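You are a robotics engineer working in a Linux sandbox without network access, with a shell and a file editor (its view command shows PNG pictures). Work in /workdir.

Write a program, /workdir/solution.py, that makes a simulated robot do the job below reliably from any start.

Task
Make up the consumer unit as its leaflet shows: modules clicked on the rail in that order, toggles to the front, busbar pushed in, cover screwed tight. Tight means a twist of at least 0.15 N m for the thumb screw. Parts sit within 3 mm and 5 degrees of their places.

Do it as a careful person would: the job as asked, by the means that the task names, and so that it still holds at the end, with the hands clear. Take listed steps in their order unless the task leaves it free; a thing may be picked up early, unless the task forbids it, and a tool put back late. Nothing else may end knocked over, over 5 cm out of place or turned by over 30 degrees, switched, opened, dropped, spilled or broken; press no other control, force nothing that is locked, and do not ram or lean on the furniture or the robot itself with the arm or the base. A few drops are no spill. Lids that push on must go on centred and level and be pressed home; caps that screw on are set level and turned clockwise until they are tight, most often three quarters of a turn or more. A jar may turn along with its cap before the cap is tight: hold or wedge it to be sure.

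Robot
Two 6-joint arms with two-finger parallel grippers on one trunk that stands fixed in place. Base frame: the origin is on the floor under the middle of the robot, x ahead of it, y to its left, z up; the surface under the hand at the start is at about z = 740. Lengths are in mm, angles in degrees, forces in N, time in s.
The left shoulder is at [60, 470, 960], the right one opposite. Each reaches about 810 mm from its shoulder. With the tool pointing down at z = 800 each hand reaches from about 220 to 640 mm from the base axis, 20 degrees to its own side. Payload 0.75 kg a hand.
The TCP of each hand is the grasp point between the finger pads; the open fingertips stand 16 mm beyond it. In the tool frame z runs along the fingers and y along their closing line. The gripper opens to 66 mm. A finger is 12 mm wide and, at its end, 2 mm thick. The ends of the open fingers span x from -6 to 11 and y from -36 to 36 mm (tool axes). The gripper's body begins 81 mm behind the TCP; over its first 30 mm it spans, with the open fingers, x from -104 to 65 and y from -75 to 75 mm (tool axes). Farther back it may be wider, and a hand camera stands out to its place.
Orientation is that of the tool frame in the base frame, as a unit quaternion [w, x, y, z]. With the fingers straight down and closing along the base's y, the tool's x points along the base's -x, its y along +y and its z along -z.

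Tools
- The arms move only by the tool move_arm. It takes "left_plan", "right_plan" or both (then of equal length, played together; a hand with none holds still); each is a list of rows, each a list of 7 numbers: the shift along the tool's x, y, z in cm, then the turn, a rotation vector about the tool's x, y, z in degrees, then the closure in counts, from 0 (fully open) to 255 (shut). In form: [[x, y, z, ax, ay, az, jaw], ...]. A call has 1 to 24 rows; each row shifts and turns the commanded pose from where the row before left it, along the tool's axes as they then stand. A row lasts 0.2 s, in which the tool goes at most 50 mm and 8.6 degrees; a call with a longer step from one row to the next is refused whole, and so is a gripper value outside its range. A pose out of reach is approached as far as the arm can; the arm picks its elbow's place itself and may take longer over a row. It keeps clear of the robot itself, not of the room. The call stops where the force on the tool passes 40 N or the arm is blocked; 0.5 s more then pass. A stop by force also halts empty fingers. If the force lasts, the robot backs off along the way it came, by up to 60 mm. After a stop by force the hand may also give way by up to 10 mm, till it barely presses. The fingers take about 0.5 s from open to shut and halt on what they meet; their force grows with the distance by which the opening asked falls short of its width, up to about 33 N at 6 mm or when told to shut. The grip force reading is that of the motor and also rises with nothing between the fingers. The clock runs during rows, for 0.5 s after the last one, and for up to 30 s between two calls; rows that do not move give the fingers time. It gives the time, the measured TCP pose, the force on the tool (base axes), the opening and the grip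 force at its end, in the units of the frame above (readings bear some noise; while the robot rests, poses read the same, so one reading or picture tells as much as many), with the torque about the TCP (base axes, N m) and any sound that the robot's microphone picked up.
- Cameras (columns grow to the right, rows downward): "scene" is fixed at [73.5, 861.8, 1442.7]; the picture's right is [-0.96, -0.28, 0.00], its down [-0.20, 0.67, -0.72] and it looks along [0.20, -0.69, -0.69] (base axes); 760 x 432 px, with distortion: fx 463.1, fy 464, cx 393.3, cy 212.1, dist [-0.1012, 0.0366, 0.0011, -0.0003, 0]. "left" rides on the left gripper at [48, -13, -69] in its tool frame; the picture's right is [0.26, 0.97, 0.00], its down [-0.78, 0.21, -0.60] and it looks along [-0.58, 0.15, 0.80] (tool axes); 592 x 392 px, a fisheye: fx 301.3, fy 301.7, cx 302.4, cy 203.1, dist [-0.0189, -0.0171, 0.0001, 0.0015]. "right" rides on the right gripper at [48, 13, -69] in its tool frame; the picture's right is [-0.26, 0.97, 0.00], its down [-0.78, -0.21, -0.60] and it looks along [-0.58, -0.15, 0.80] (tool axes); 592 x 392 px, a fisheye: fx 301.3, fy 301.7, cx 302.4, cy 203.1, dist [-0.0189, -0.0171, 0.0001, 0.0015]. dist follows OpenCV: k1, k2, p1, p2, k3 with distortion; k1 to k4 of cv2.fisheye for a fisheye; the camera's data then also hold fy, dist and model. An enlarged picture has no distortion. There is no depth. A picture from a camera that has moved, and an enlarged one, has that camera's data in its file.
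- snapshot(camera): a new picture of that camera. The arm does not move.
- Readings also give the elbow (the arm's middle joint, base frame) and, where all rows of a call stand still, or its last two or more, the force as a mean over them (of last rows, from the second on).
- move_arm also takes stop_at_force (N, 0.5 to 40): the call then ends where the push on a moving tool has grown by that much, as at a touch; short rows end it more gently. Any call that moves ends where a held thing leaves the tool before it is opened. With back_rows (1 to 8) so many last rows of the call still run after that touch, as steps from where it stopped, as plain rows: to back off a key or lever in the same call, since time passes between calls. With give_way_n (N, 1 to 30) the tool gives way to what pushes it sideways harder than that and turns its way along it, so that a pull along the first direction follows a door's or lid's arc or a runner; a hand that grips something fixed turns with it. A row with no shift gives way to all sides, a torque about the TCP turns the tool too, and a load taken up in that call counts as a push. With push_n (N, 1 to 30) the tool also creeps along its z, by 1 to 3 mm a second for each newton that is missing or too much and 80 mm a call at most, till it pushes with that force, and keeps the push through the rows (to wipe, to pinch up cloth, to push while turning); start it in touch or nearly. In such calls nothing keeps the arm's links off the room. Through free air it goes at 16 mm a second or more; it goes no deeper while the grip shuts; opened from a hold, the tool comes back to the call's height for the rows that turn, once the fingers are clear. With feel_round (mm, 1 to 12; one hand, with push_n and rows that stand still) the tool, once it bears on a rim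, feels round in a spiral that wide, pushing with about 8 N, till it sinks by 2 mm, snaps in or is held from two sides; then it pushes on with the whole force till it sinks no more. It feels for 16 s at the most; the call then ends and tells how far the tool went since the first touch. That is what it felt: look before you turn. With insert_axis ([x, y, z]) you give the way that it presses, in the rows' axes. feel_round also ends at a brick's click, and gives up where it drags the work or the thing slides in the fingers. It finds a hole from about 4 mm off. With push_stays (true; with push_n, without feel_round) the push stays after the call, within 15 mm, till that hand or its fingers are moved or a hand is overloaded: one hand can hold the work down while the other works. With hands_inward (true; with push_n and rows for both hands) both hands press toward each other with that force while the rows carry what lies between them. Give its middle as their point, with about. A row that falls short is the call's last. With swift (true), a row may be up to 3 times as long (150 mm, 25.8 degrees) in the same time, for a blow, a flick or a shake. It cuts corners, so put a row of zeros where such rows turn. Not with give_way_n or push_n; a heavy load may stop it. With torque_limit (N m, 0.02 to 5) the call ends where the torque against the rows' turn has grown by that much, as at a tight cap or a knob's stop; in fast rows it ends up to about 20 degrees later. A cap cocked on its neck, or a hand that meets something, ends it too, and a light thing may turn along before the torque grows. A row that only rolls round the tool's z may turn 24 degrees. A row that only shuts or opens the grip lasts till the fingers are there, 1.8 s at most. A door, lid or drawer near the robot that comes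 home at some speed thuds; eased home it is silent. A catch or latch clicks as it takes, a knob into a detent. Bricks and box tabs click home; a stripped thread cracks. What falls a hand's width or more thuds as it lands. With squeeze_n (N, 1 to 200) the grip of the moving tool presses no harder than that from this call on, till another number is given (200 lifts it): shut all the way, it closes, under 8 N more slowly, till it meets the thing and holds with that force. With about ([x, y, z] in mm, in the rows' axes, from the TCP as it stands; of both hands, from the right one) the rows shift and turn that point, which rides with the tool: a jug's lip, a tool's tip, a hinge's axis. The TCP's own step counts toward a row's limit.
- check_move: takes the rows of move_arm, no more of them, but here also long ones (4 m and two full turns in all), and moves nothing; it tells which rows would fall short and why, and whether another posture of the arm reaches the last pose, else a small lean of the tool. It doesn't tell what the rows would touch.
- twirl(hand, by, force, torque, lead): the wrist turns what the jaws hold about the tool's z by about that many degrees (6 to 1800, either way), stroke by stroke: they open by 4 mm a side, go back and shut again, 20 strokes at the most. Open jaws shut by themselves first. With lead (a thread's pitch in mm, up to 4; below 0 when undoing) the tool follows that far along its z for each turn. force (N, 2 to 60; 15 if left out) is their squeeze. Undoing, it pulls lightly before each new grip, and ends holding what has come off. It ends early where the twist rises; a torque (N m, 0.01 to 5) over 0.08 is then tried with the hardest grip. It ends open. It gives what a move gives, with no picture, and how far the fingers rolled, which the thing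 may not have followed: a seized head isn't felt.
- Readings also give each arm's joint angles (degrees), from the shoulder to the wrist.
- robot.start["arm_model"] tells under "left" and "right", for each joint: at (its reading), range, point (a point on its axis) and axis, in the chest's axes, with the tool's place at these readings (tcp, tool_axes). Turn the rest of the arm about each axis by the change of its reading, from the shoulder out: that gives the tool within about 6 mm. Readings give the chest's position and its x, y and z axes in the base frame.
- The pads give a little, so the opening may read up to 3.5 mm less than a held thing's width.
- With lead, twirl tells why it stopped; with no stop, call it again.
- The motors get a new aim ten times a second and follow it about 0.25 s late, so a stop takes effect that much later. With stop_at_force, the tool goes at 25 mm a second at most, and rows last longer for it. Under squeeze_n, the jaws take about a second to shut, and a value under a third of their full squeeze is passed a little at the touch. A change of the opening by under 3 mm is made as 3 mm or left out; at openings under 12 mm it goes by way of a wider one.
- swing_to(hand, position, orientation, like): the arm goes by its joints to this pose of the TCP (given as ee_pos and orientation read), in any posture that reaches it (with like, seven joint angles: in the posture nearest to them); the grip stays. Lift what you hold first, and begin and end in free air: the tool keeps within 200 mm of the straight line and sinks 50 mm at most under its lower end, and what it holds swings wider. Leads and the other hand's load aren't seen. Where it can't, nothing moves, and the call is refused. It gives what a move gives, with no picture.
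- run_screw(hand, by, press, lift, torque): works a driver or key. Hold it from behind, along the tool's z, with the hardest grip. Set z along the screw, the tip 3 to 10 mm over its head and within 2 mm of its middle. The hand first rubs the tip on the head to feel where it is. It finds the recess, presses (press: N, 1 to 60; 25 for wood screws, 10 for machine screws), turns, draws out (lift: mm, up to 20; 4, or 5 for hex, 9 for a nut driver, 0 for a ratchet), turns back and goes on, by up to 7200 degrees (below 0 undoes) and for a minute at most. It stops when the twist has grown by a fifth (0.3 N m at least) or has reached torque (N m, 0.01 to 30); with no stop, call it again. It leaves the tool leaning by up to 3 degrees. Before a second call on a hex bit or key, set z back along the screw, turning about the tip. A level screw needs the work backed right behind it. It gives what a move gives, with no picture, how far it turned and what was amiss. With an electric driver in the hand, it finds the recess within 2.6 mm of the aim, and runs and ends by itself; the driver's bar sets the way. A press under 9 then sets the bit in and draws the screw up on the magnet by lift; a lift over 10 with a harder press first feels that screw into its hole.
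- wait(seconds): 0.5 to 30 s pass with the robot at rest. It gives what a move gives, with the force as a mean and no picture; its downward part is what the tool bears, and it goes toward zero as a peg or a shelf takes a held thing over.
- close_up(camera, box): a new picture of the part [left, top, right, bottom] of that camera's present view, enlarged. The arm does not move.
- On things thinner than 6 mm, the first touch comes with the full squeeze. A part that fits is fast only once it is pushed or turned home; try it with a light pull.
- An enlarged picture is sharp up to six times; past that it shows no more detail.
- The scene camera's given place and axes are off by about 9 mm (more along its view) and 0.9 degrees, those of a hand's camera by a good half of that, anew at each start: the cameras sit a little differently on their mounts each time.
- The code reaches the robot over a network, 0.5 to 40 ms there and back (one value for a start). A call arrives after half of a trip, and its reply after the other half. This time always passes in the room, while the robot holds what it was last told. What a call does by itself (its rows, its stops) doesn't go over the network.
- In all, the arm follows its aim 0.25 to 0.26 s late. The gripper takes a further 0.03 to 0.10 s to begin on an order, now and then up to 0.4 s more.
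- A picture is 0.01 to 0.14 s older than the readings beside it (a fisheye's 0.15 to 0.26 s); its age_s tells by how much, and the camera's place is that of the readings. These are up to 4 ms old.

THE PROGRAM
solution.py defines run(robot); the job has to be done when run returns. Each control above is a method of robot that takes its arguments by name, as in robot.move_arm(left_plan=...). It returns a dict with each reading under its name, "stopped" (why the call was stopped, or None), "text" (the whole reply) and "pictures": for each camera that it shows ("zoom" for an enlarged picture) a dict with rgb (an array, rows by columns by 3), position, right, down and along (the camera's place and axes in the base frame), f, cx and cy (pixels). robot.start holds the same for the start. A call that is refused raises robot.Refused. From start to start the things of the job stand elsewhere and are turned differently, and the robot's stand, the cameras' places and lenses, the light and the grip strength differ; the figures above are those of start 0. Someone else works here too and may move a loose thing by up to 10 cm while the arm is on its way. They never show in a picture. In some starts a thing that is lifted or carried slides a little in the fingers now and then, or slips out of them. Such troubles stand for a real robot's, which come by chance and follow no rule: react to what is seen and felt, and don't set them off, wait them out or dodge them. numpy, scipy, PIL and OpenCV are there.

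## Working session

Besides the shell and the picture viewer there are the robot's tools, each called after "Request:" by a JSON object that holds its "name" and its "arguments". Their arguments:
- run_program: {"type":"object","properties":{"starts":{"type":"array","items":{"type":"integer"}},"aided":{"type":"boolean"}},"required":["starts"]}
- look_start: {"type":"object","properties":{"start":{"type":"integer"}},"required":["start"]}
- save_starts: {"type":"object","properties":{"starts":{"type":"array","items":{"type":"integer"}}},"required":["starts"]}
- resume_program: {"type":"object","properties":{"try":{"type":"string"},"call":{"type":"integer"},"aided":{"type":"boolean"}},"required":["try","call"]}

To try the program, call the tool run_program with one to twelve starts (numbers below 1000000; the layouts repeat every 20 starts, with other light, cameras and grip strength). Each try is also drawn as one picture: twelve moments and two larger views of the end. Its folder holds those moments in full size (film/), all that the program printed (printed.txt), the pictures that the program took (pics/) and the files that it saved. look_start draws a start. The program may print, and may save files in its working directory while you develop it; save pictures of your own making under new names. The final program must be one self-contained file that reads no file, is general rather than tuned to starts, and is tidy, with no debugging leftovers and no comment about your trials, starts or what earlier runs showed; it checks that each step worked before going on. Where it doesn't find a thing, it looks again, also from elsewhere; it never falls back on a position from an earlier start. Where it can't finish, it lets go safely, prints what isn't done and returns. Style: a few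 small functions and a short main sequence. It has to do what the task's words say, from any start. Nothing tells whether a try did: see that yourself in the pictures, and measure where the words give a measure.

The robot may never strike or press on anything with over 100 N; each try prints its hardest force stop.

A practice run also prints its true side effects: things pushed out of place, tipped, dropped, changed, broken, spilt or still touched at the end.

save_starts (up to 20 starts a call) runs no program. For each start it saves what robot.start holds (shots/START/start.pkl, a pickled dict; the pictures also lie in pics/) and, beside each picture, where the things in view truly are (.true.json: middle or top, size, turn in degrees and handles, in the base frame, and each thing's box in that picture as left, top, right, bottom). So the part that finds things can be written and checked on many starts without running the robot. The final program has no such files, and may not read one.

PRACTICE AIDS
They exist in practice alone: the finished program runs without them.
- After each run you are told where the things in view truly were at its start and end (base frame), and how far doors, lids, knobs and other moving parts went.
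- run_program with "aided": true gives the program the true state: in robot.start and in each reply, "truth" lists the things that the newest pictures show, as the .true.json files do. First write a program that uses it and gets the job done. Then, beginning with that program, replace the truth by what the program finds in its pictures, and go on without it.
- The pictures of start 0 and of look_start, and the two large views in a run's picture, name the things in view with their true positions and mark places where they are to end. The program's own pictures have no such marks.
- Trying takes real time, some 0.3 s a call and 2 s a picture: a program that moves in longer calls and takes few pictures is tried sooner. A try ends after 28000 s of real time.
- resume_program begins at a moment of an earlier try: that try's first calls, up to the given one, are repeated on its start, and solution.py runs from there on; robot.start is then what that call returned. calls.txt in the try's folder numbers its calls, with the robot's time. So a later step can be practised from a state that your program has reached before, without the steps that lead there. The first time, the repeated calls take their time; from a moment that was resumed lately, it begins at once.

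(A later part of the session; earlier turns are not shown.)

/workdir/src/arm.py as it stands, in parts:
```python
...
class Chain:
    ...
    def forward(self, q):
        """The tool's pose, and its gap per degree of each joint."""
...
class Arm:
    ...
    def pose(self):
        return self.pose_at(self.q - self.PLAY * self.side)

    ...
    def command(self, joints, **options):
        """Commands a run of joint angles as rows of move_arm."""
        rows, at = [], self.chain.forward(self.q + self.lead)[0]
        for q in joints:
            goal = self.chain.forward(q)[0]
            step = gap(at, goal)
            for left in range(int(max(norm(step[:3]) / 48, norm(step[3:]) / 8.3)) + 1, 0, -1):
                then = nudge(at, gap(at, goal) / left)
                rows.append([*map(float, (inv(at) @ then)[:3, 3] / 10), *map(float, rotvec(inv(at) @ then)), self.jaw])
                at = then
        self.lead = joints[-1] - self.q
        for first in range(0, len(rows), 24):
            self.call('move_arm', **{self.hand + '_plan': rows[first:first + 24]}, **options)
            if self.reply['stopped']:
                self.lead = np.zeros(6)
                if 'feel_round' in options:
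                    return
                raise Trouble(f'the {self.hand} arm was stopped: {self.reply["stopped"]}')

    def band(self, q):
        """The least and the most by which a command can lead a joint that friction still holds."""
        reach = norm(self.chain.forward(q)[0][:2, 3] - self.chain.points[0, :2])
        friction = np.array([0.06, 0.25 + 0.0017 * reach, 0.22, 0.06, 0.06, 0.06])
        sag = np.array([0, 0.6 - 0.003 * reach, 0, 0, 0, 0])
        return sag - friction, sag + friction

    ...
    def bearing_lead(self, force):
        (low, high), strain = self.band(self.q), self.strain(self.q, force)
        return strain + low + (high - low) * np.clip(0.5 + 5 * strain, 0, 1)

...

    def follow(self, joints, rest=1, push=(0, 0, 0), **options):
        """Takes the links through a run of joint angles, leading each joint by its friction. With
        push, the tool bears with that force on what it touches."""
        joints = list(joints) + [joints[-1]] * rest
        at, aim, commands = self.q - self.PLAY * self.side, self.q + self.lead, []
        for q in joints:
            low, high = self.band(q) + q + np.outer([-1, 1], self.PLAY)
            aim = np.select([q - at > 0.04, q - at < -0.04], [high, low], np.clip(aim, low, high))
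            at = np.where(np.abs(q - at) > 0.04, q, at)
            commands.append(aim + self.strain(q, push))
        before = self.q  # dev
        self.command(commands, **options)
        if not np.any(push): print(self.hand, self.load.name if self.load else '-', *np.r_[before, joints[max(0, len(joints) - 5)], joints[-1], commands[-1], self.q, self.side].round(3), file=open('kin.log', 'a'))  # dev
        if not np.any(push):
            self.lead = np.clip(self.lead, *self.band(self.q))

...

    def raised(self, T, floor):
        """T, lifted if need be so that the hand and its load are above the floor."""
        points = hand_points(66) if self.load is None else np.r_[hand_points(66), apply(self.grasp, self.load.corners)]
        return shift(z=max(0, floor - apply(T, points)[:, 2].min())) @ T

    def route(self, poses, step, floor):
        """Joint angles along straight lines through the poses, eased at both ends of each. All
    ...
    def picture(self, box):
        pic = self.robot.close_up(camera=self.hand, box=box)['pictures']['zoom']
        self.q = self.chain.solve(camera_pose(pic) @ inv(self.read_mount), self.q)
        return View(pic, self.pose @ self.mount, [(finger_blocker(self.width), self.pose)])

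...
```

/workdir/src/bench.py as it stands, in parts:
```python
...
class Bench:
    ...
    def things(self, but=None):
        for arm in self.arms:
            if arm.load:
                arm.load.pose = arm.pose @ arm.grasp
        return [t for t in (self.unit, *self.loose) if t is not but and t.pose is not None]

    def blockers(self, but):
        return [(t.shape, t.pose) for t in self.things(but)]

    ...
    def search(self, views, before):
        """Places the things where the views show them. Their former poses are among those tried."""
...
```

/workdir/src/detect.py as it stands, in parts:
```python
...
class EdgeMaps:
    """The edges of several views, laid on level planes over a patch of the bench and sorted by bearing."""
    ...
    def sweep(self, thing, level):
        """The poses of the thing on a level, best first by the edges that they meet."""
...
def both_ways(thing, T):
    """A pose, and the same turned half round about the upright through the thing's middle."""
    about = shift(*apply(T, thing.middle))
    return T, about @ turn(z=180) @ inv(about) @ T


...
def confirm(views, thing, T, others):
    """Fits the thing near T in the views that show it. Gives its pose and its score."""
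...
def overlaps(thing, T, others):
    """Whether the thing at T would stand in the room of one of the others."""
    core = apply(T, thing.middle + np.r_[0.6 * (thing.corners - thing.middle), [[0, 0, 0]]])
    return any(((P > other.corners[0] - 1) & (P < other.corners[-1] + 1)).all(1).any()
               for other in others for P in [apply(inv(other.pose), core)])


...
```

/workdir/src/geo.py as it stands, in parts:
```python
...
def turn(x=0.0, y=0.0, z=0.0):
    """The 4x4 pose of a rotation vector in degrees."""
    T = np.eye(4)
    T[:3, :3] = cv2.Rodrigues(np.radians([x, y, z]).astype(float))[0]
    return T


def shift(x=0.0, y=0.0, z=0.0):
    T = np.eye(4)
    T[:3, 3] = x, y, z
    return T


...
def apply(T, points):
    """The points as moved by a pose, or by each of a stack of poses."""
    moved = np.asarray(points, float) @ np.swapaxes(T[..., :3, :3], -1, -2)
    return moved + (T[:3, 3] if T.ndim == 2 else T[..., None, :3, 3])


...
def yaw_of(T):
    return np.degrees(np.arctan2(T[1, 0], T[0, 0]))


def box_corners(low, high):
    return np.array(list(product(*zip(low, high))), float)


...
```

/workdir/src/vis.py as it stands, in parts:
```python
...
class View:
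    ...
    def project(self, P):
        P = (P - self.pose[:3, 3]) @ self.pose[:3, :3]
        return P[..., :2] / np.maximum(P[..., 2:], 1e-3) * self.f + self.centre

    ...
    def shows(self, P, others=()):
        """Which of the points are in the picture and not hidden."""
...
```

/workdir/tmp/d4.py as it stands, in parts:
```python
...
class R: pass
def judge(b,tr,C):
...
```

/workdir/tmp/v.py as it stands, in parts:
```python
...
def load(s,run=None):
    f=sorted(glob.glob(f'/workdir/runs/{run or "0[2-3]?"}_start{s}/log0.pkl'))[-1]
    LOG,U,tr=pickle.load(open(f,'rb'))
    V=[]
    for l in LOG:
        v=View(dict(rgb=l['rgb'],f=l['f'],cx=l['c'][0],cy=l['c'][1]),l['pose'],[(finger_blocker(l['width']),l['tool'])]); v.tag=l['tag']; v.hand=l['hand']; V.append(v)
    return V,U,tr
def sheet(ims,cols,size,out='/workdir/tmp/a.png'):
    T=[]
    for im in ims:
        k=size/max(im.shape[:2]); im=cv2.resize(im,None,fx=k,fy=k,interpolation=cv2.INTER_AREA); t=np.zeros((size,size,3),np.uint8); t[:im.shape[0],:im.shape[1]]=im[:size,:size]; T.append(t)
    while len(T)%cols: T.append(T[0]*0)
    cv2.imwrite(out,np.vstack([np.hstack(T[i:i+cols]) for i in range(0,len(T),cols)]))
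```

```bash
cd /workdir; cut -c1-260 runs/031_start0/calls.log | sed -n 20,40p; echo; cut -c1-220 runs/033_start0/calls.log | sed -n 8,24p; cat tmp/v.py tmp/d4.py
```

```text
75 123.3 move_arm {'left_plan': 8} [321.6, 241.8, 856.2] F [0.8, -1.5, 4.7] M [0.21, 0.32, 0.01] w 44.6 33.4 
77 126.4 move_arm {'left_plan': 10} [323.9, 245.4, 836.0] F [2.1, -4.2, 5.0] M [0.25, 0.31, 0.06] w 44.6 33.4 
79 128.7 move_arm {'left_plan': 6, 'push_n': 1, 'insert_axis': [0.00882099172136542, 0.007454608174920331, 0.9999333072370428]} [323.7, 245.6, 834.2] F [2.1, -2.1, 3.8] M [0.23, 0.37, 0.04] w 44.6 32.8 
80 129.6 move_arm {'left_plan': 2} [323.5, 245.8, 833.9] F [1.2, -1.7, 4.0] M [0.21, 0.32, 0.07] w 44.6 33.1 
81 131.3 move_arm {'left_plan': 6} [319.9, 247.2, 836.2] F [6.9, -7.2, -12.1] M [-0.42, -0.34, -0.05] w 44.6 33.2 
82 132.2 move_arm {'left_plan': 2} [321.0, 247.3, 837.4] F [11.6, -8.5, -6.5] M [0.2, 0.34, 0.01] w 44.6 32.4 
83 134.0 move_arm {'left_plan': 6, 'push_n': 2, 'insert_axis': [0.008291218004666978, 0.008674659721844953, 0.9999280003993833]} [321.5, 246.5, 837.4] F [8.4, -6.5, -2.6] M [0.23, 0.32, 0.01] w 44.6 32.7 
84 138.7 move_arm {'left_plan': 21, 'push_n': 2, 'insert_axis': [0.0010611951430737517, 0.015581614844924919, 0.9998780361342542]} [318.3, 246.7, 830.3] F [9.1, -6.4, -2.7] M [0.23, 0.23, 0.0] w 44.6 33.7 
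85 140.7 move_arm {'left_plan': 7, 'push_n': 8, 'insert_axis': [0.008190293884870298, 0.011522536406076679, 0.9999000701274352]} [318.3, 245.9, 827.5] F [0.3, 0.4, 4.5] M [-0.1, 0.72, 0.0] w 44.6 32.8 {'heard': 'snap'}
86 141.6 move_arm {'left_plan': 2} [318.5, 246.1, 827.3] F [4.3, -0.5, 19.6] M [0.2, 0.88, -0.02] w 44.6 32.8 
87 142.5 move_arm {'left_plan': 1} [317.3, 246.6, 824.2] F [-1.0, 3.1, 7.6] M [-0.14, 0.1, -0.04] w 62.4 0.0 
88 143.9 move_arm {'left_plan': 4} [313.8, 249.2, 843.3] F [-1.8, 1.5, -10.1] M [-0.23, -0.34, -0.02] w 62.4 0.1 
89 150.3 move_arm {'left_plan': 24} [282.9, 484.9, 1029.6] F [2.0, -0.9, -8.6] M [0.07, -0.35, 0.0] w 62.4 0.0 
90 152.0 move_arm {'left_plan': 6} [278.6, 519.5, 1049.6] F [-7.8, -3.5, -8.8] M [0.12, -0.38, 0.05] w 62.4 0.0 
91 155.6 move_arm {'right_plan': 15} [268.4, -77.1, 853.0] F [-1.2, -1.9, 3.9] M [-0.15, 0.08, -0.01] w 62.4 0.1 
93 157.3 move_arm {'right_plan': 3} [267.0, -75.7, 836.2] F [1.4, 3.3, 4.6] M [-0.3, 0.1, 0.03] w 62.4 0.1 
94 159.2 move_arm {'right_plan': 7} [267.7, -76.6, 810.2] F [1.1, 3.0, 5.4] M [-0.32, 0.12, 0.06] w 62.4 0.1 
95 160.6 move_arm {'right_plan': 1} [267.9, -76.7, 809.8] F [2.7, 2.1, 8.3] M [0.07, 0.47, 0.01] w 44.6 32.8 
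96 163.0 move_arm {'right_plan': 9} [265.8, -79.0, 906.6] F [-1.4, -0.7, -10.7] M [0.24, -0.21, 0.01] w 44.6 32.8 
98 168.7 move_arm {'right_plan': 23} [336.5, -14.0, 821.7] F [2.8, 5.3, 3.1] M [-0.32, 0.08, 0.07] w 44.6 33.9 
99 170.4 move_arm {'right_plan': 6} [334.0, -16.9, 812.2] F [-1.7, -4.4, 1.1] M [0.1, -0.1, 0.03] w 44.6 32.8 

59 92.4 move_arm {'left_plan': 8} [449.2, 86.2, 881.8] F [-1.9, 2.2, -7.9] M [-0.24, -0.35, -0.02] w 21.6 32.3 
61 95.7 move_arm {'left_plan': 12} [230.3, 79.2, 882.3] F [-2.0, 2.9, 2.2] M [0.04, -0.06, -0.01] w 21.6 32.3 
64 97.8 move_arm {'left_plan': 7} [231.4, 75.7, 857.5] F [0.9, -3.3, 5.8] M [0.37, 0.09, 0.01] w 21.6 32.3 
67 99.9 move_arm {'left_plan': 7} [231.6, 75.4, 845.1] F [0.5, -1.2, 4.0] M [0.39, 0.16, -0.02] w 21.6 32.8 
70 101.8 move_arm {'left_plan': 6, 'push_n': 1, 'insert_axis': [-0.020320417522294004, -0.010963210345048336, 0.9997334087898884]} [231.6, 75.8, 841.8] F [0.1, -0.5, 7.5] M [0.21, 0.25, 0.03] w 21.6 33.1 
71 118.5 move_arm {'left_plan': 3, 'push_n': 3, 'insert_axis': [-0.024136029178310276, -0.009859511195074248, 0.999660063288765], 'feel_round': 4} [232.0, 76.4, 841.2] F [-10.2, 15.1, 11.8] M [-0.41, -0.06, 0.05] w 21.6 
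74 135.4 move_arm {'left_plan': 3, 'push_n': 3, 'insert_axis': [-0.0062202728141551615, -0.0005532549782266455, 0.9999805008674152], 'feel_round': 4} [231.7, 77.0, 840.3] F [-7.6, 11.9, 6.7] M [-0.37, -0.15, 0.08] w 21.1
75 137.3 move_arm {'left_plan': 7} [231.1, 78.3, 842.3] F [3.0, -7.8, -17.4] M [-0.25, 0.24, 0.04] w 21.1 33.3 
78 140.3 move_arm {'left_plan': 9} [233.1, 78.3, 848.3] F [-2.5, 3.3, -6.4] M [0.33, 0.3, 0.04] w 21.6 33.2 
81 142.7 move_arm {'left_plan': 6, 'push_n': 1, 'insert_axis': [-0.04074468319169017, -0.016241976489852445, 0.9990375713612136]} [233.7, 77.5, 846.6] F [-2.2, 4.2, -5.4] M [0.36, 0.24, -0.05] w 21.6 33.0 
82 161.2 move_arm {'left_plan': 3, 'push_n': 3, 'insert_axis': [-0.037146822278166236, -0.017764757661643996, 0.9991519038563945], 'feel_round': 4} [234.2, 74.7, 840.0] F [1.6, -2.6, 11.4] M [0.22, 0.39, 0.04] w 21.3 33.
85 178.7 move_arm {'left_plan': 3, 'push_n': 3, 'insert_axis': [-0.01699650213754321, -0.02116224690818554, 0.9996315712405676], 'feel_round': 4} [234.2, 74.9, 839.6] F [-8.7, 16.7, 8.5] M [-0.42, 0.25, 0.09] w 21.3 32.6
86 180.6 move_arm {'left_plan': 7} [236.1, 76.2, 847.3] F [-3.2, 8.2, -16.7] M [-0.55, 0.15, 0.03] w 21.6 32.6 
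89 184.0 move_arm {'left_plan': 9} [234.9, 77.6, 848.2] F [1.9, -2.4, -5.7] M [0.24, 0.36, 0.0] w 21.6 32.8 
92 185.9 move_arm {'left_plan': 6, 'push_n': 1, 'insert_axis': [-0.02384914770423333, -0.03704920769138024, 0.9990288155820244]} [235.0, 76.9, 846.8] F [-0.9, 0.2, -5.8] M [0.36, 0.38, -0.01] w 21.6 32.8 
93 204.0 move_arm {'left_plan': 3, 'push_n': 3, 'insert_axis': [-0.023450574798317133, -0.03728385426354785, 0.999029521462145], 'feel_round': 4} [236.3, 72.6, 840.3] F [-1.6, 1.7, 2.2] M [0.37, 0.15, 0.02] w 21.6 33.0 {
96 221.5 move_arm {'left_plan': 3, 'push_n': 3, 'insert_axis': [-0.02102430752784888, -0.037130057842672426, 0.9990892539195756], 'feel_round': 4} [236.6, 72.5, 840.3] F [2.4, -9.5, 4.8] M [0.39, 0.65, 0.08] w 21.6 32.7 
import sys; sys.path.insert(0,'/workdir/src')
from dbg import *
import glob
def load(s,run=None):
    f=sorted(glob.glob(f'/workdir/runs/{run or "0[2-3]?"}_start{s}/log0.pkl'))[-1]
    LOG,U,tr=pickle.load(open(f,'rb'))
    V=[]
    for l in LOG:
        v=View(dict(rgb=l['rgb'],f=l['f'],cx=l['c'][0],cy=l['c'][1]),l['pose'],[(finger_blocker(l['width']),l['tool'])]); v.tag=l['tag']; v.hand=l['hand']; V.append(v)
    return V,U,tr
def sheet(ims,cols,size,out='/workdir/tmp/a.png'):
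    T=[]
    for im in ims:
        k=size/max(im.shape[:2]); im=cv2.resize(im,None,fx=k,fy=k,interpolation=cv2.INTER_AREA); t=np.zeros((size,size,3),np.uint8); t[:im.shape[0],:im.shape[1]]=im[:size,:size]; T.append(t)
    while len(T)%cols: T.append(T[0]*0)
    cv2.imwrite(out,np.vstack([np.hstack(T[i:i+cols]) for i in range(0,len(T),cols)]))
from v import *
from exp import *
class R: pass
def judge(b,tr,C):
    cent=np.array([apply(C,t['centre']) for t in tr]); out=[]
    for th in b.loose:
        if th.pose is None: out.append(th.name+':MISSING'); continue
        d=norm((cent-apply(th.pose,th.middle))[:,:2],axis=1); k=d.argmin(); t=tr[k]
        dy=(yaw_of(inv(C)@th.pose)-t['yaw']+180)%360-180
        if th.name not in t['name'] or d[k]>8 or (abs(dy)>5 and th.name!='screw') or t['tilt']: out.append('%s/%s d%.0f dz%.0f yaw%.0f up%s tilt%s'%(th.name,t['name'],d[k],apply(th.pose,th.middle)[2]-cent[k,2],dy,th.pose[2,:3].round(2),t['tilt']))
    t=[t for t in tr if 'kit board' in t['name']][0]; out.append('board %s'%gap(C@shift(*t['centre'])@turn(z=t['yaw']),b.board.pose)[[0,1,5]].round(1))
    return out
if __name__=='__main__':
  for s in map(int,sys.argv[1:]):
    V,U,tr=load(s); u=[t for t in tr if t['name']=='consumer unit'][0]; U0=shift(*u['centre'][:2],749)@turn(z=u['yaw']); C=U@inv(U0)
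    r=R(); r.start=pickle.load(open(f'/workdir/shots/{s}/start.pkl','rb'))
    b=Bench(r,[cover(),*map(module,ORDER),busbar(),screw(),screw()]); b.unit.pose=U; b.level=U[2,3]
    t=time.time(); log('start',s); b.search([v for v in V if v.tag[0]=='s'],b.blockers(None)); print(s,'%.0fs'%(time.time()-t),judge(b,tr,C))
```

```bash
cd /workdir; cp -r src old/src_029; python3 - <<'EOF'
import re
p='src/arm.py'; s=open(p).read()
s=s.replace("""                self.lead = np.zeros(6)
                if 'feel_round' in options:
                    return
                raise""","""                self.lead = np.zeros(6)
                raise""")
old=s[s.index("    def follow(self"):s.index("    def raised(self")]
new='''    def follow(self, joints, rest=1, **options):
        """Takes the links through a run of joint angles, leading each joint by its friction."""
        at, aim, way, commands, before = self.q - self.PLAY * self.side, self.q + self.lead, np.zeros(6), [], self.q
        for q in list(joints) + [joints[-1]] * rest:
            low, high = self.band(q) + q + np.outer([-1, 1], self.PLAY)
            step = np.sign(q - at) * (np.abs(q - at) > 0.04)
            aim = np.select([step > 0, step < 0], [high, low], np.clip(aim, low, high))
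            at, way = np.where(step, q, at), np.where(step, step, way)
            commands.append(aim)
        self.command(commands, **options)
        if not options: print(self.hand, self.load.name if self.load else '-', *np.r_[before, joints[max(0, len(joints) - 5)], joints[-1], commands[-1], self.q, self.side].round(3), file=open('kin.log', 'a'))  # dev
        low, high = self.band(self.q)
        moved = (way != 0) & (np.abs(self.q - before) > 0.04)
        self.lead = np.clip(self.lead + 0.55 * moved * (np.where(way > 0, high, low) - self.lead), low, high)

    def bear(self, *poses, force=1, rest=5):
        """Creeps down till the tool bears on something with that force, sliding through the poses
        meanwhile. With a force below 0, creeps up and pulls. Gives the height gained."""
        axis, before = -np.sign(force) * self.chain.forward(self.q)[0][2, :3], self.pose[2, 3]
        joints = self.route(poses, 1.2, 0) or [self.q - self.PLAY * self.side]
        self.follow(joints, rest, push_n=abs(force), insert_axis=axis.tolist())
        self.lead = self.bearing_lead((0, 0, -force))
        return self.pose[2, 3] - before

'''
s=s.replace(old,new)
s=s.replace("""        pic = self.robot.close_up(camera=self.hand, box=box)['pictures']['zoom']
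""","""        reply = self.robot.close_up(camera=self.hand, box=box)
        self.sounds += reply.get('heard') or ''
        pic = reply['pictures']['zoom']
""")
open(p,'w').write(s)
EOF
grep -n "push=" src/*.py; python3 - <<'EOF'
import pickle,numpy as np
d=pickle.load(open('/workdir/shots/9/start.pkl','rb')); print(d.keys())
EOF
cat tmp/p2.py | head -60
```

```text
src/job.py:47:                self.arm.go(self.tool(*(offset + trim), max(before - 4, -0.5)), step=2, push=(0, 0, -force))
dict_keys(['stopped', 'text', 't', 'left_ee_pos', 'left_orientation', 'left_wrist_force', 'left_ft_torque', 'left_grip_width', 'left_grip_force', 'left_joint angles', 'left_elbow', 'right_ee_pos', 'right_orientation', 'right_wrist_force', 'right_ft_torque', 'right_grip_width', 'right_grip_force', 'right_joint angles', 'right_elbow', 'chest position', 'chest axes', 'pictures', 'arm_model'])
from d4 import *
import job
def take(b,a,th,g): a.load=th; a.grasp=inv(g.pose); a.opening=g.opening; b.hold=th.pose; OUT.append('%s:%s%s c%.0f'%(th.name,a.hand[0],(th.pose@g.pose)[:3,2].round(1),g.cost))
def put_down(b,a,places,costs):
    th=a.load; a.load=None; c=costs+grasp_costs(a,th,inv(a.grasp),a.opening,places,b.relief(th)); th.pose=places[c.argmin()]; OUT.append('->%s up%d c%.0f'%((inv(b.board.pose)@th.pose)[:3,3].round(),round(th.pose[2,2]),c.min()))
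job.take=take; job.put_down=put_down
for s in map(int,sys.argv[1:]):
    V,U,tr=load(s); r=R(); r.start=pickle.load(open(f'/workdir/shots/{s}/start.pkl','rb'))
    b=new(r); b.unit.pose=U; b.level=U[2,3]; b.search([v for v in V if v.tag[0]=='s'],b.blockers(None))
    print('start',s,[t.name for t in b.loose if t.pose is None])
    for name,place in [*[(n,shift(x,15,14)) for n,x in MODULES],('busbar',shift(18,-52,30)),('cover',shift(z=WALL_TOP)),('screw',shift(85,-72,57)),('screw',shift(-85,-72,57))]:
        t=time.time(); OUT=[]
        try:
            fetch(b,name,place); th=b.left.load; b.left.load=None
            if name=='screw': b.loose.remove(th)
            else: b.fitted(th,place)
        except Trouble as e: OUT.append(str(e))
        if len(OUT)>3 or not OUT[0].endswith((' c0',' c1')): print('  ',*OUT,'%.1fs'%(time.time()-t))
```

```bash
cd /workdir/tmp; cat > d6.py <<'EOF'
from d4 import *
V,U,tr=load(9,'029')
print(len(V),[v.tag for v in V])
u=[t for t in tr if t['name']=='consumer unit'][0]; U0=shift(*u['centre'][:2],749)@turn(z=u['yaw']); C=U@inv(U0)
t=[t for t in tr if 'red' in t['name']][0]; print(t)
c=apply(C,t['centre']); ims=[]
for v in V:
    if v.tag[0]=='s' and v.shows(c[None]).all():
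        u_,v_=v.project(c).astype(int); im=cv2.copyMakeBorder(v.rgb[:,:,::-1],100,100,100,100,0)[v_:v_+200,u_:u_+200]; ims.append(im)
print(len(ims)); sheet(ims,4,400)
EOF
python3 d6.py
```

```text
34 ['first', 'cal', 'cal', 'cal', 'cal', 'cal', 's', 's', 's', 's', 's', 'cal', 'cal', 'cal', 'cal', 'cal', 's', 's', 's', 's', 's', 's', 's', 's', 's', 's', 's', 's', 's', 's', 's', 's', 's', 's']
{'name': 'red main switch', 'centre': [569.0, -60.0, 766.0], 'size': [35.0, 82.0, 73.0], 'yaw': -2.0, 'tilt': 75, 'foot_top_z': [740.0, 793.0]}
14
```

View /workdir/tmp/a.png

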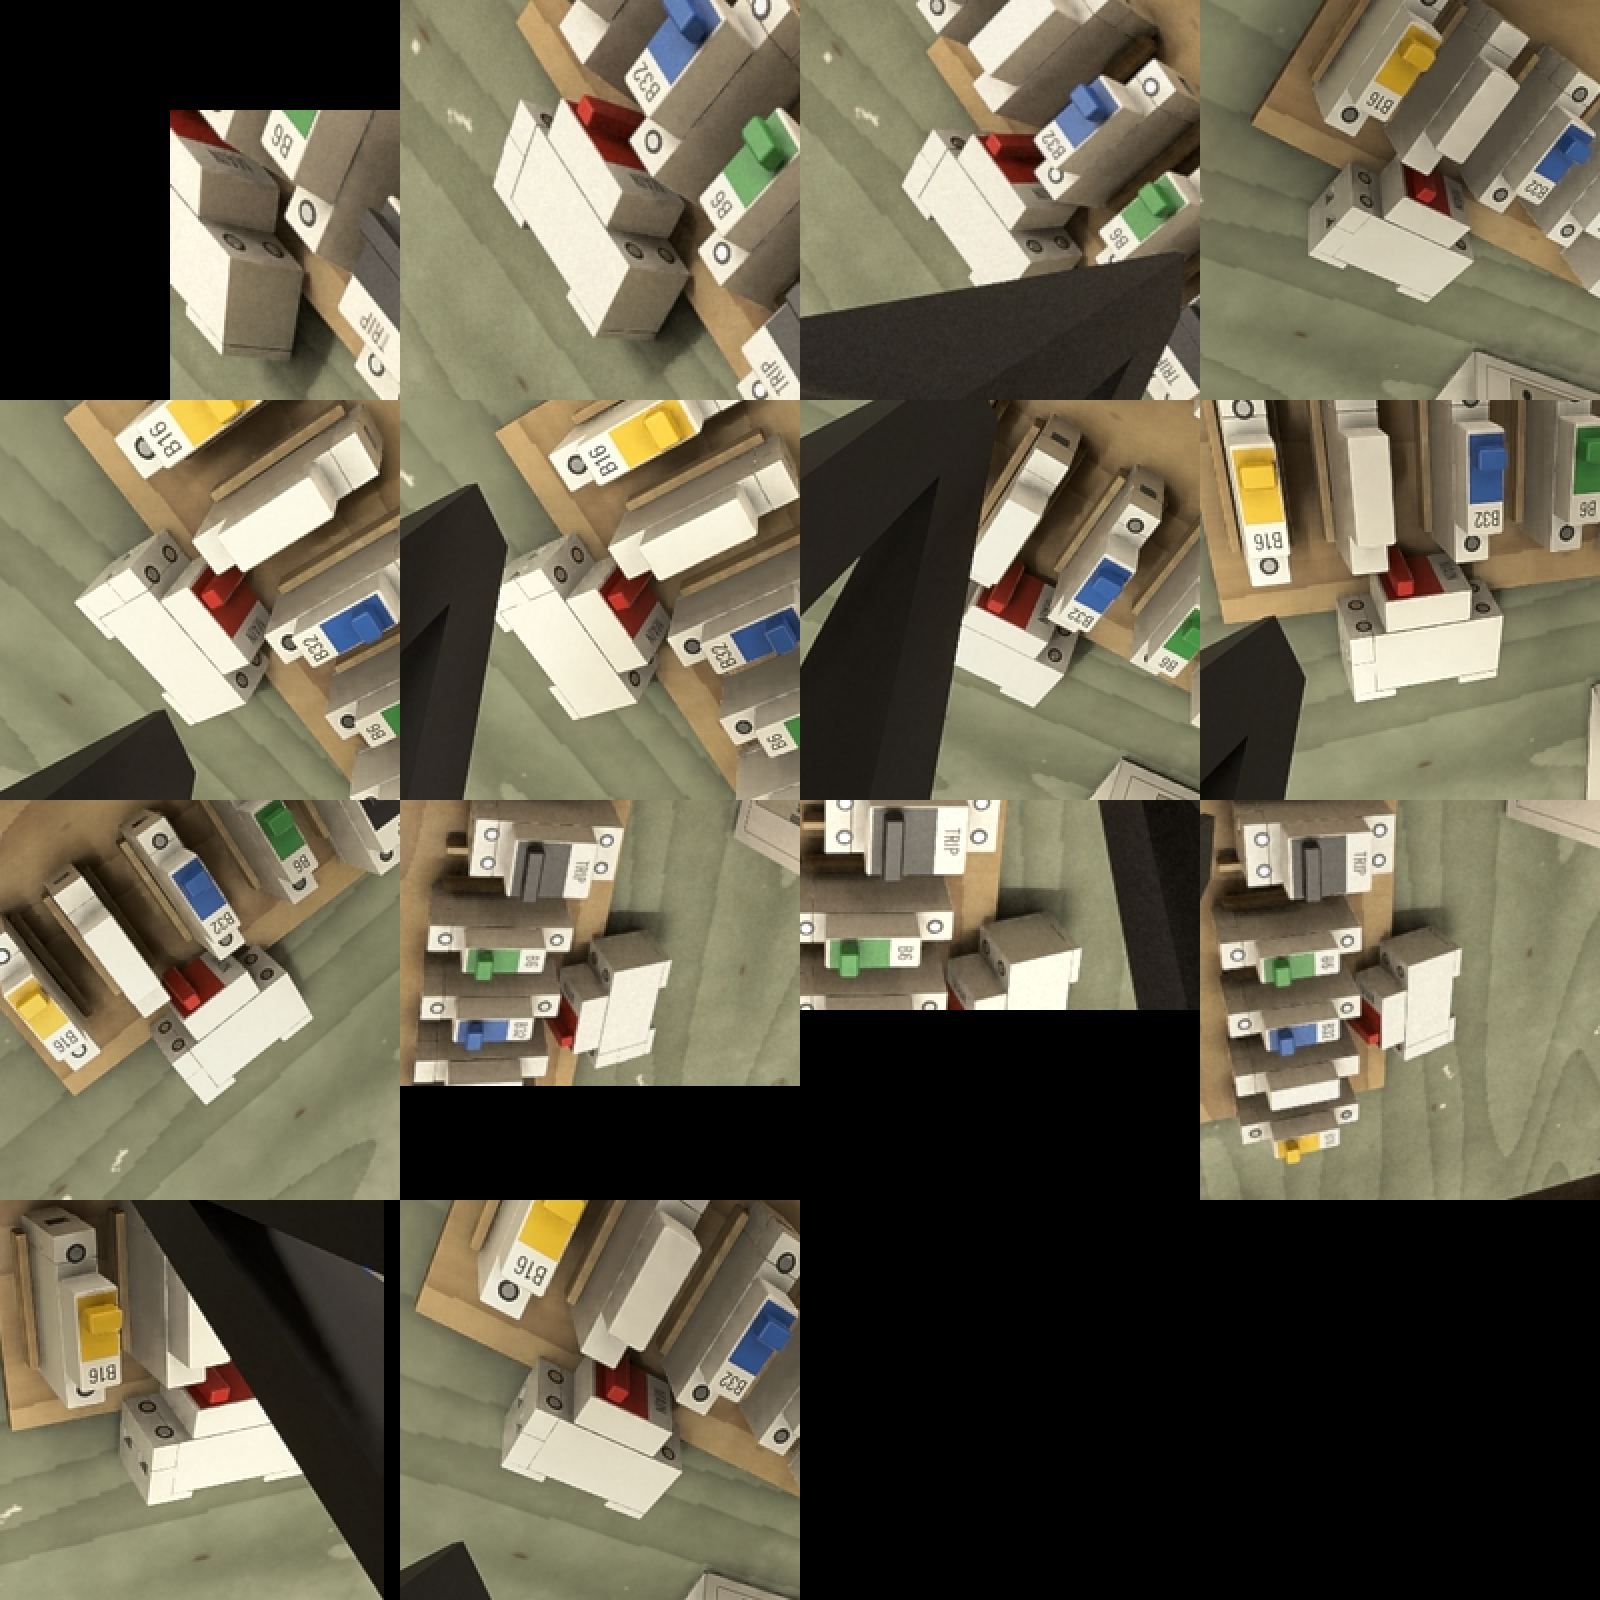

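```bash
cd /workdir/tmp; cat > d6.py <<'EOF'
from d4 import *
V,U,tr=load(9,'029')
u=[t for t in tr if t['name']=='consumer unit'][0]; U0=shift(*u['centre'][:2],749)@turn(z=u['yaw']); C=U@inv(U0)
t=[t for t in tr if 'red' in t['name']][0]; c=apply(C,t['centre'])
r=R(); r.start=pickle.load(open(f'/workdir/shots/9/start.pkl','rb'))
b=new(r); b.unit.pose=U; b.level=U[2,3]
S=[v for v in V if v.tag[0]=='s']
for n in (8,16,24):
    views=S[:n]
    b.search(views,b.blockers(None)); print(n,judge(b,tr,C))
    area = apply(b.unit.pose, box_corners((-540, -200, 0), (540, 230, 0)))[:, :2]
    maps=EdgeMaps(views, area.min(0), area.max(0), 2.0); th=b.loose[1]
    sw=[T for T in maps.sweep(th,b.level) if not overlaps(th,T,b.things(th))]
    for k,T in enumerate(sw[:40]):
        d=norm((apply(T,th.middle)-c)[:2])
        if d<30:
            for P in both_ways(th,T):
                G,s,name=confirm(views,th,P,b.blockers(th)); print(k,'d%.0f'%d,P[2,:3].round(1),yaw_of(P@turn(y=90)).round(),'%.2f'%s,name,G[2,:3],norm((apply(G,th.middle)-c)))
EOF
time python3 d6.py
```

```text
8 ['red:MISSING', 'black:MISSING', 'blue/blue breaker d11 dz0 yaw0 up[0. 0. 1.] tilt0', 'blue/blue breaker d12 dz0 yaw0 up[-0.  0.  1.] tilt0', 'green/green breaker d10 dz0 yaw0 up[-0.  0.  1.] tilt0', 'yellow/yellow breaker d12 dz0 yaw1 up[-0.  0.  1.] tilt0', 'green:MISSING', 'blank/blank module d12 dz-0 yaw0 up[0. 0. 1.] tilt0', 'screw:MISSING', 'board [ 1.4  4.  -0.2]']
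25 d7 [-1.  0.  0.] 4.0 0.56 blank [-1.   -0.04  0.07] 7.006505589007465
25 d7 [-1.  0.  0.] -176.0 0.39 black [-1.    0.    0.01] 2.8173495975501086
16 ['red:MISSING', 'black:MISSING', 'blue/blue breaker d11 dz0 yaw1 up[ 0. -0.  1.] tilt0', 'yellow/yellow breaker d13 dz0 yaw0 up[0. 0. 1.] tilt0', 'blue/blue breaker d12 dz0 yaw1 up[ 0. -0.  1.] tilt0', 'green/green breaker d11 dz0 yaw0 up[ 0. -0.  1.] tilt0', 'green/green breaker d11 dz0 yaw1 up[ 0. -0.  1.] tilt0', 'blank/blank module d12 dz-0 yaw1 up[ 0. -0.  1.] tilt0', 'screw:MISSING', 'board [ 1.4  4.  -0.2]']
15 d11 [1. 0. 0.] -4.0 0.73 red [0.99 0.01 0.11] 11.341355235660147
15 d11 [1. 0. 0.] 176.0 0.46 blank [ 0.99 -0.11  0.11] 9.710893142792507
37 d19 [1. 0. 0.] -4.0 0.82 red [ 0.98 -0.03  0.19] 13.186433372466665
37 d19 [1. 0. 0.] 176.0 0.49 black [ 1.    0.02 -0.  ] 16.25063796588434
24 ['red:MISSING', 'blue/blue breaker d11 dz0 yaw1 up[ 0. -0.  1.] tilt0', 'yellow/yellow breaker d13 dz0 yaw0 up[0. 0. 1.] tilt0', 'blue/blue breaker d11 dz0 yaw1 up[ 0. -0.  1.] tilt0', 'green/green breaker d11 dz0 yaw0 up[ 0. -0.  1.] tilt0', 'green/green breaker d11 dz0 yaw1 up[ 0. -0.  1.] tilt0', 'blank/blank module d12 dz-0 yaw1 up[ 0. -0.  1.] tilt0', 'board [ 1.4  4.  -0.2]']
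13 d8 [1. 0. 0.] 0.0 0.71 red [0.99 0.   0.11] 12.109527402222202
13 d8 [1. 0. 0.] 180.0 0.45 black [ 0.99 -0.14  0.09] 9.560133166208159
35 d20 [1. 0. 0.] -4.0 0.69 red [ 0.99 -0.03  0.12] 15.481631912878976
35 d20 [1. 0. 0.] 176.0 0.46 black [ 1.   -0.06 -0.08] 20.00989780938335
real	1m2.908s
user	1m1.707s
sys	0m2.636s
```

```bash
cd /workdir/tmp; cat > d6.py <<'EOF'
from d4 import *
V,U,tr=load(9,'029')
u=[t for t in tr if t['name']=='consumer unit'][0]; U0=shift(*u['centre'][:2],749)@turn(z=u['yaw']); C=U@inv(U0)
r=R(); r.start=pickle.load(open(f'/workdir/shots/9/start.pkl','rb'))
b=new(r); b.unit.pose=U; b.level=U[2,3]
S=[v for v in V if v.tag[0]=='s']
views=S[:8]; print([(v.hand,v.pose[:3,3].round()) for v in views])
b.search(views,b.blockers(None)); print(judge(b,tr,C))
area = apply(b.unit.pose, box_corners((-540, -200, 0), (540, 230, 0)))[:, :2]
maps=EdgeMaps(views, area.min(0), area.max(0), 2.0)
for nm,th in ('black',b.loose[2]),('green',b.loose[8]),('screw',b.loose[-1]):
  sw=[T for T in maps.sweep(th,b.level) if not overlaps(th,T,[b.unit])]
  for t in tr:
   if nm in t['name']:
    c=apply(C,t['centre']); print(t)
    for k,T in enumerate(sw[:80]):
        d=norm((apply(T,th.middle)-c)[:2])
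        if d<20:
            for P in both_ways(th,T):
                G,s,name=confirm(views,th,P,b.blockers(th)); print(' ',k,'d%.0f'%d,P[2,:3].round(1),yaw_of(P).round(),'%.2f'%s,name,G[2,:3],(apply(G,th.middle)-c))
sheet([v.rgb[:,:,::-1] for v in views],4,450)
EOF
time python3 d6.py; grep -n "offsets\|^cal" ../runs/029_start9/dev.log
```

```text
[('left', array([ 418.,  545., 1101.])), ('left', array([ 395.,  477., 1119.])), ('left', array([ 418.,  319., 1122.])), ('left', array([ 423.,  203., 1099.])), ('left', array([ 368.,  138., 1122.])), ('right', array([ 429., -256., 1097.])), ('right', array([ 311., -135., 1098.])), ('right', array([ 387., -147., 1098.]))]
['red:MISSING', 'black:MISSING', 'blue/blue breaker d11 dz0 yaw0 up[0. 0. 1.] tilt0', 'blue/blue breaker d12 dz0 yaw0 up[-0.  0.  1.] tilt0', 'green/green breaker d10 dz0 yaw0 up[-0.  0.  1.] tilt0', 'yellow/yellow breaker d12 dz0 yaw1 up[-0.  0.  1.] tilt0', 'green:MISSING', 'blank/blank module d12 dz-0 yaw0 up[0. 0. 1.] tilt0', 'screw:MISSING', 'board [ 1.4  4.  -0.2]']
{'name': 'black trip switch', 'centre': [513.0, 73.0, 785.0], 'size': [35.0, 82.0, 73.0], 'yaw': -92.0, 'tilt': 0, 'foot_top_z': [749.0, 821.0]}
  4 d11 [0. 0. 1.] -92.0 0.59 black [0.01 0.01 1.  ] [8.37 6.52 1.11]
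  4 d11 [0. 0. 1.] 88.0 0.56 blank [0.01 0.02 1.  ] [8.7  6.39 1.58]
{'name': 'green breaker', 'centre': [493.0, 14.0, 785.0], 'size': [17.0, 82.0, 73.0], 'yaw': -92.0, 'tilt': 0, 'foot_top_z': [749.0, 821.0]}
  16 d11 [0. 0. 1.] -92.0 0.73 green [0.02 0.01 1.  ] [9.02 5.73 1.5 ]
  16 d11 [0. 0. 1.] 88.0 0.69 blank [-0.02  0.01  1.  ] [8.63 5.49 2.02]
  52 d15 [1. 0. 0.] 94.0 0.65 None [1.   0.01 0.05] [  8.84 -13.74 -26.27]
  52 d15 [1. 0. 0.] -86.0 0.56 blank [1.   0.01 0.02] [  8.86 -13.63 -27.2 ]
{'name': 'green breaker', 'centre': [356.0, -30.0, 785.0], 'size': [17.0, 82.0, 73.0], 'yaw': -92.0, 'tilt': 0, 'foot_top_z': [749.0, 821.0]}
  1 d11 [0. 0. 1.] -92.0 0.82 None [0.   0.01 1.  ] [9.5  2.97 3.92]
  1 d11 [0. 0. 1.] 88.0 0.73 None [0.01 0.01 1.  ] [9.24 3.39 3.24]
  21 d16 [1. 0. 0.] -94.0 0.53 blank [1.   0.02 0.06] [ 12.73  -9.61 -28.87]
  21 d16 [1. 0. 0.] 86.0 0.55 None [0.99 0.01 0.1 ] [  8.47 -12.82 -28.69]
  50 d12 [1. 0. 0.] -94.0 0.61 None [ 1.   -0.    0.09] [ -1.58 -13.22 -26.42]
  50 d12 [1. 0. 0.] 86.0 0.55 None [ 0.99 -0.09  0.08] [  0.02 -13.15 -26.17]
{'name': 'thumb screw', 'centre': [540.0, 188.0, 765.0], 'size': [23.0, 23.0, 28.0], 'yaw': -92.0, 'tilt': 0, 'foot_top_z': [751.0, 779.0]}
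  1 d3 [0. 0. 1.] -72.0 0.94 screw [-0.01  0.02  1.  ] [-0.01  0.01  1.7 ]
  1 d3 [0. 0. 1.] 108.0 0.94 screw [ 0.02 -0.02  1.  ] [-0.02  0.03  1.72]
{'name': 'thumb screw', 'centre': [538.0, 135.0, 765.0], 'size': [23.0, 23.0, 28.0], 'yaw': -92.0, 'tilt': 0, 'foot_top_z': [751.0, 779.0]}
  24 d2 [0. 0. 1.] 48.0 0.93 screw [0.02 0.03 1.  ] [-0.17  0.54  1.41]
  24 d2 [0. 0. 1.] -132.0 0.93 screw [-0.02 -0.03  1.  ] [-0.17  0.57  1.44]
2:cal left [ 31.   1. 103.   4.  67.  97.] score 0.96 [-2.35  0.64 -1.69  2.44 -1.34 -0.77] 2
3:cal left [ 15.  -8. 133.  30.  38.  86.] score 0.97 [ 0.05 -0.59  0.13 -0.04 -0.33  0.13] 3
4:cal left [13. 28. 69. 18. 98. 75.] score 0.92 [-0.75  0.36  0.88  0.07  0.2   0.06] 4
5:cal left [ 25.   0. 115.   3.  61.  -5.] score 0.95 [ 0.46  0.05  0.29  0.26  0.42 -0.18] 5
6:cal left [ 34.  22.  76. -12.  96. -63.] score 0.96 [ 0.3  -0.67 -0.26  0.22 -0.18  0.16] 6
7:offsets [-0.01 -0.08 -0.03  2.79 -0.39  1.72] flange [ 0.41 -0.35  0.01 -0.09 -0.26 -0.01] worst 0.9 unit [396.37 259.84 748.48   0.     0.   -93.09]
9:cal right [61. 42. 50. 18. 56. 57.] score 0.94 [ 1.39  3.44 -2.6  -0.65  0.49  0.89] 12
10:cal right [ 44.   1. 110.  64.  45.   7.] score 0.92 [-11.61  -2.06 -12.32  -0.81   1.2    0.88] 13
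11:cal right [53. 24. 81. 31. 50. -9.] score 0.94 [-1.73  2.99  2.25  0.49  0.48  0.54] 14
12:cal right [ 74.  22.  72. -18.  60. -22.] score 0.94 [-0.52 -3.38 -5.74 -0.36  0.51  0.69] 15
13:cal right [ 39.  36.  50.  32.  84. -44.] score 0.93 [-2.19  6.06  6.66  0.61  0.59  0.08] 16
14:offsets [-0.26 -0.12  0.44  0.32 -1.04 -0.66] flange [ 2.21 -0.08 -2.21  0.02 -0.12 -0.  ] worst 2.9 unit [399.5  263.73 748.48   0.     0.   -92.39]
real	0m20.099s
user	0m19.491s
sys	0m1.024s
```

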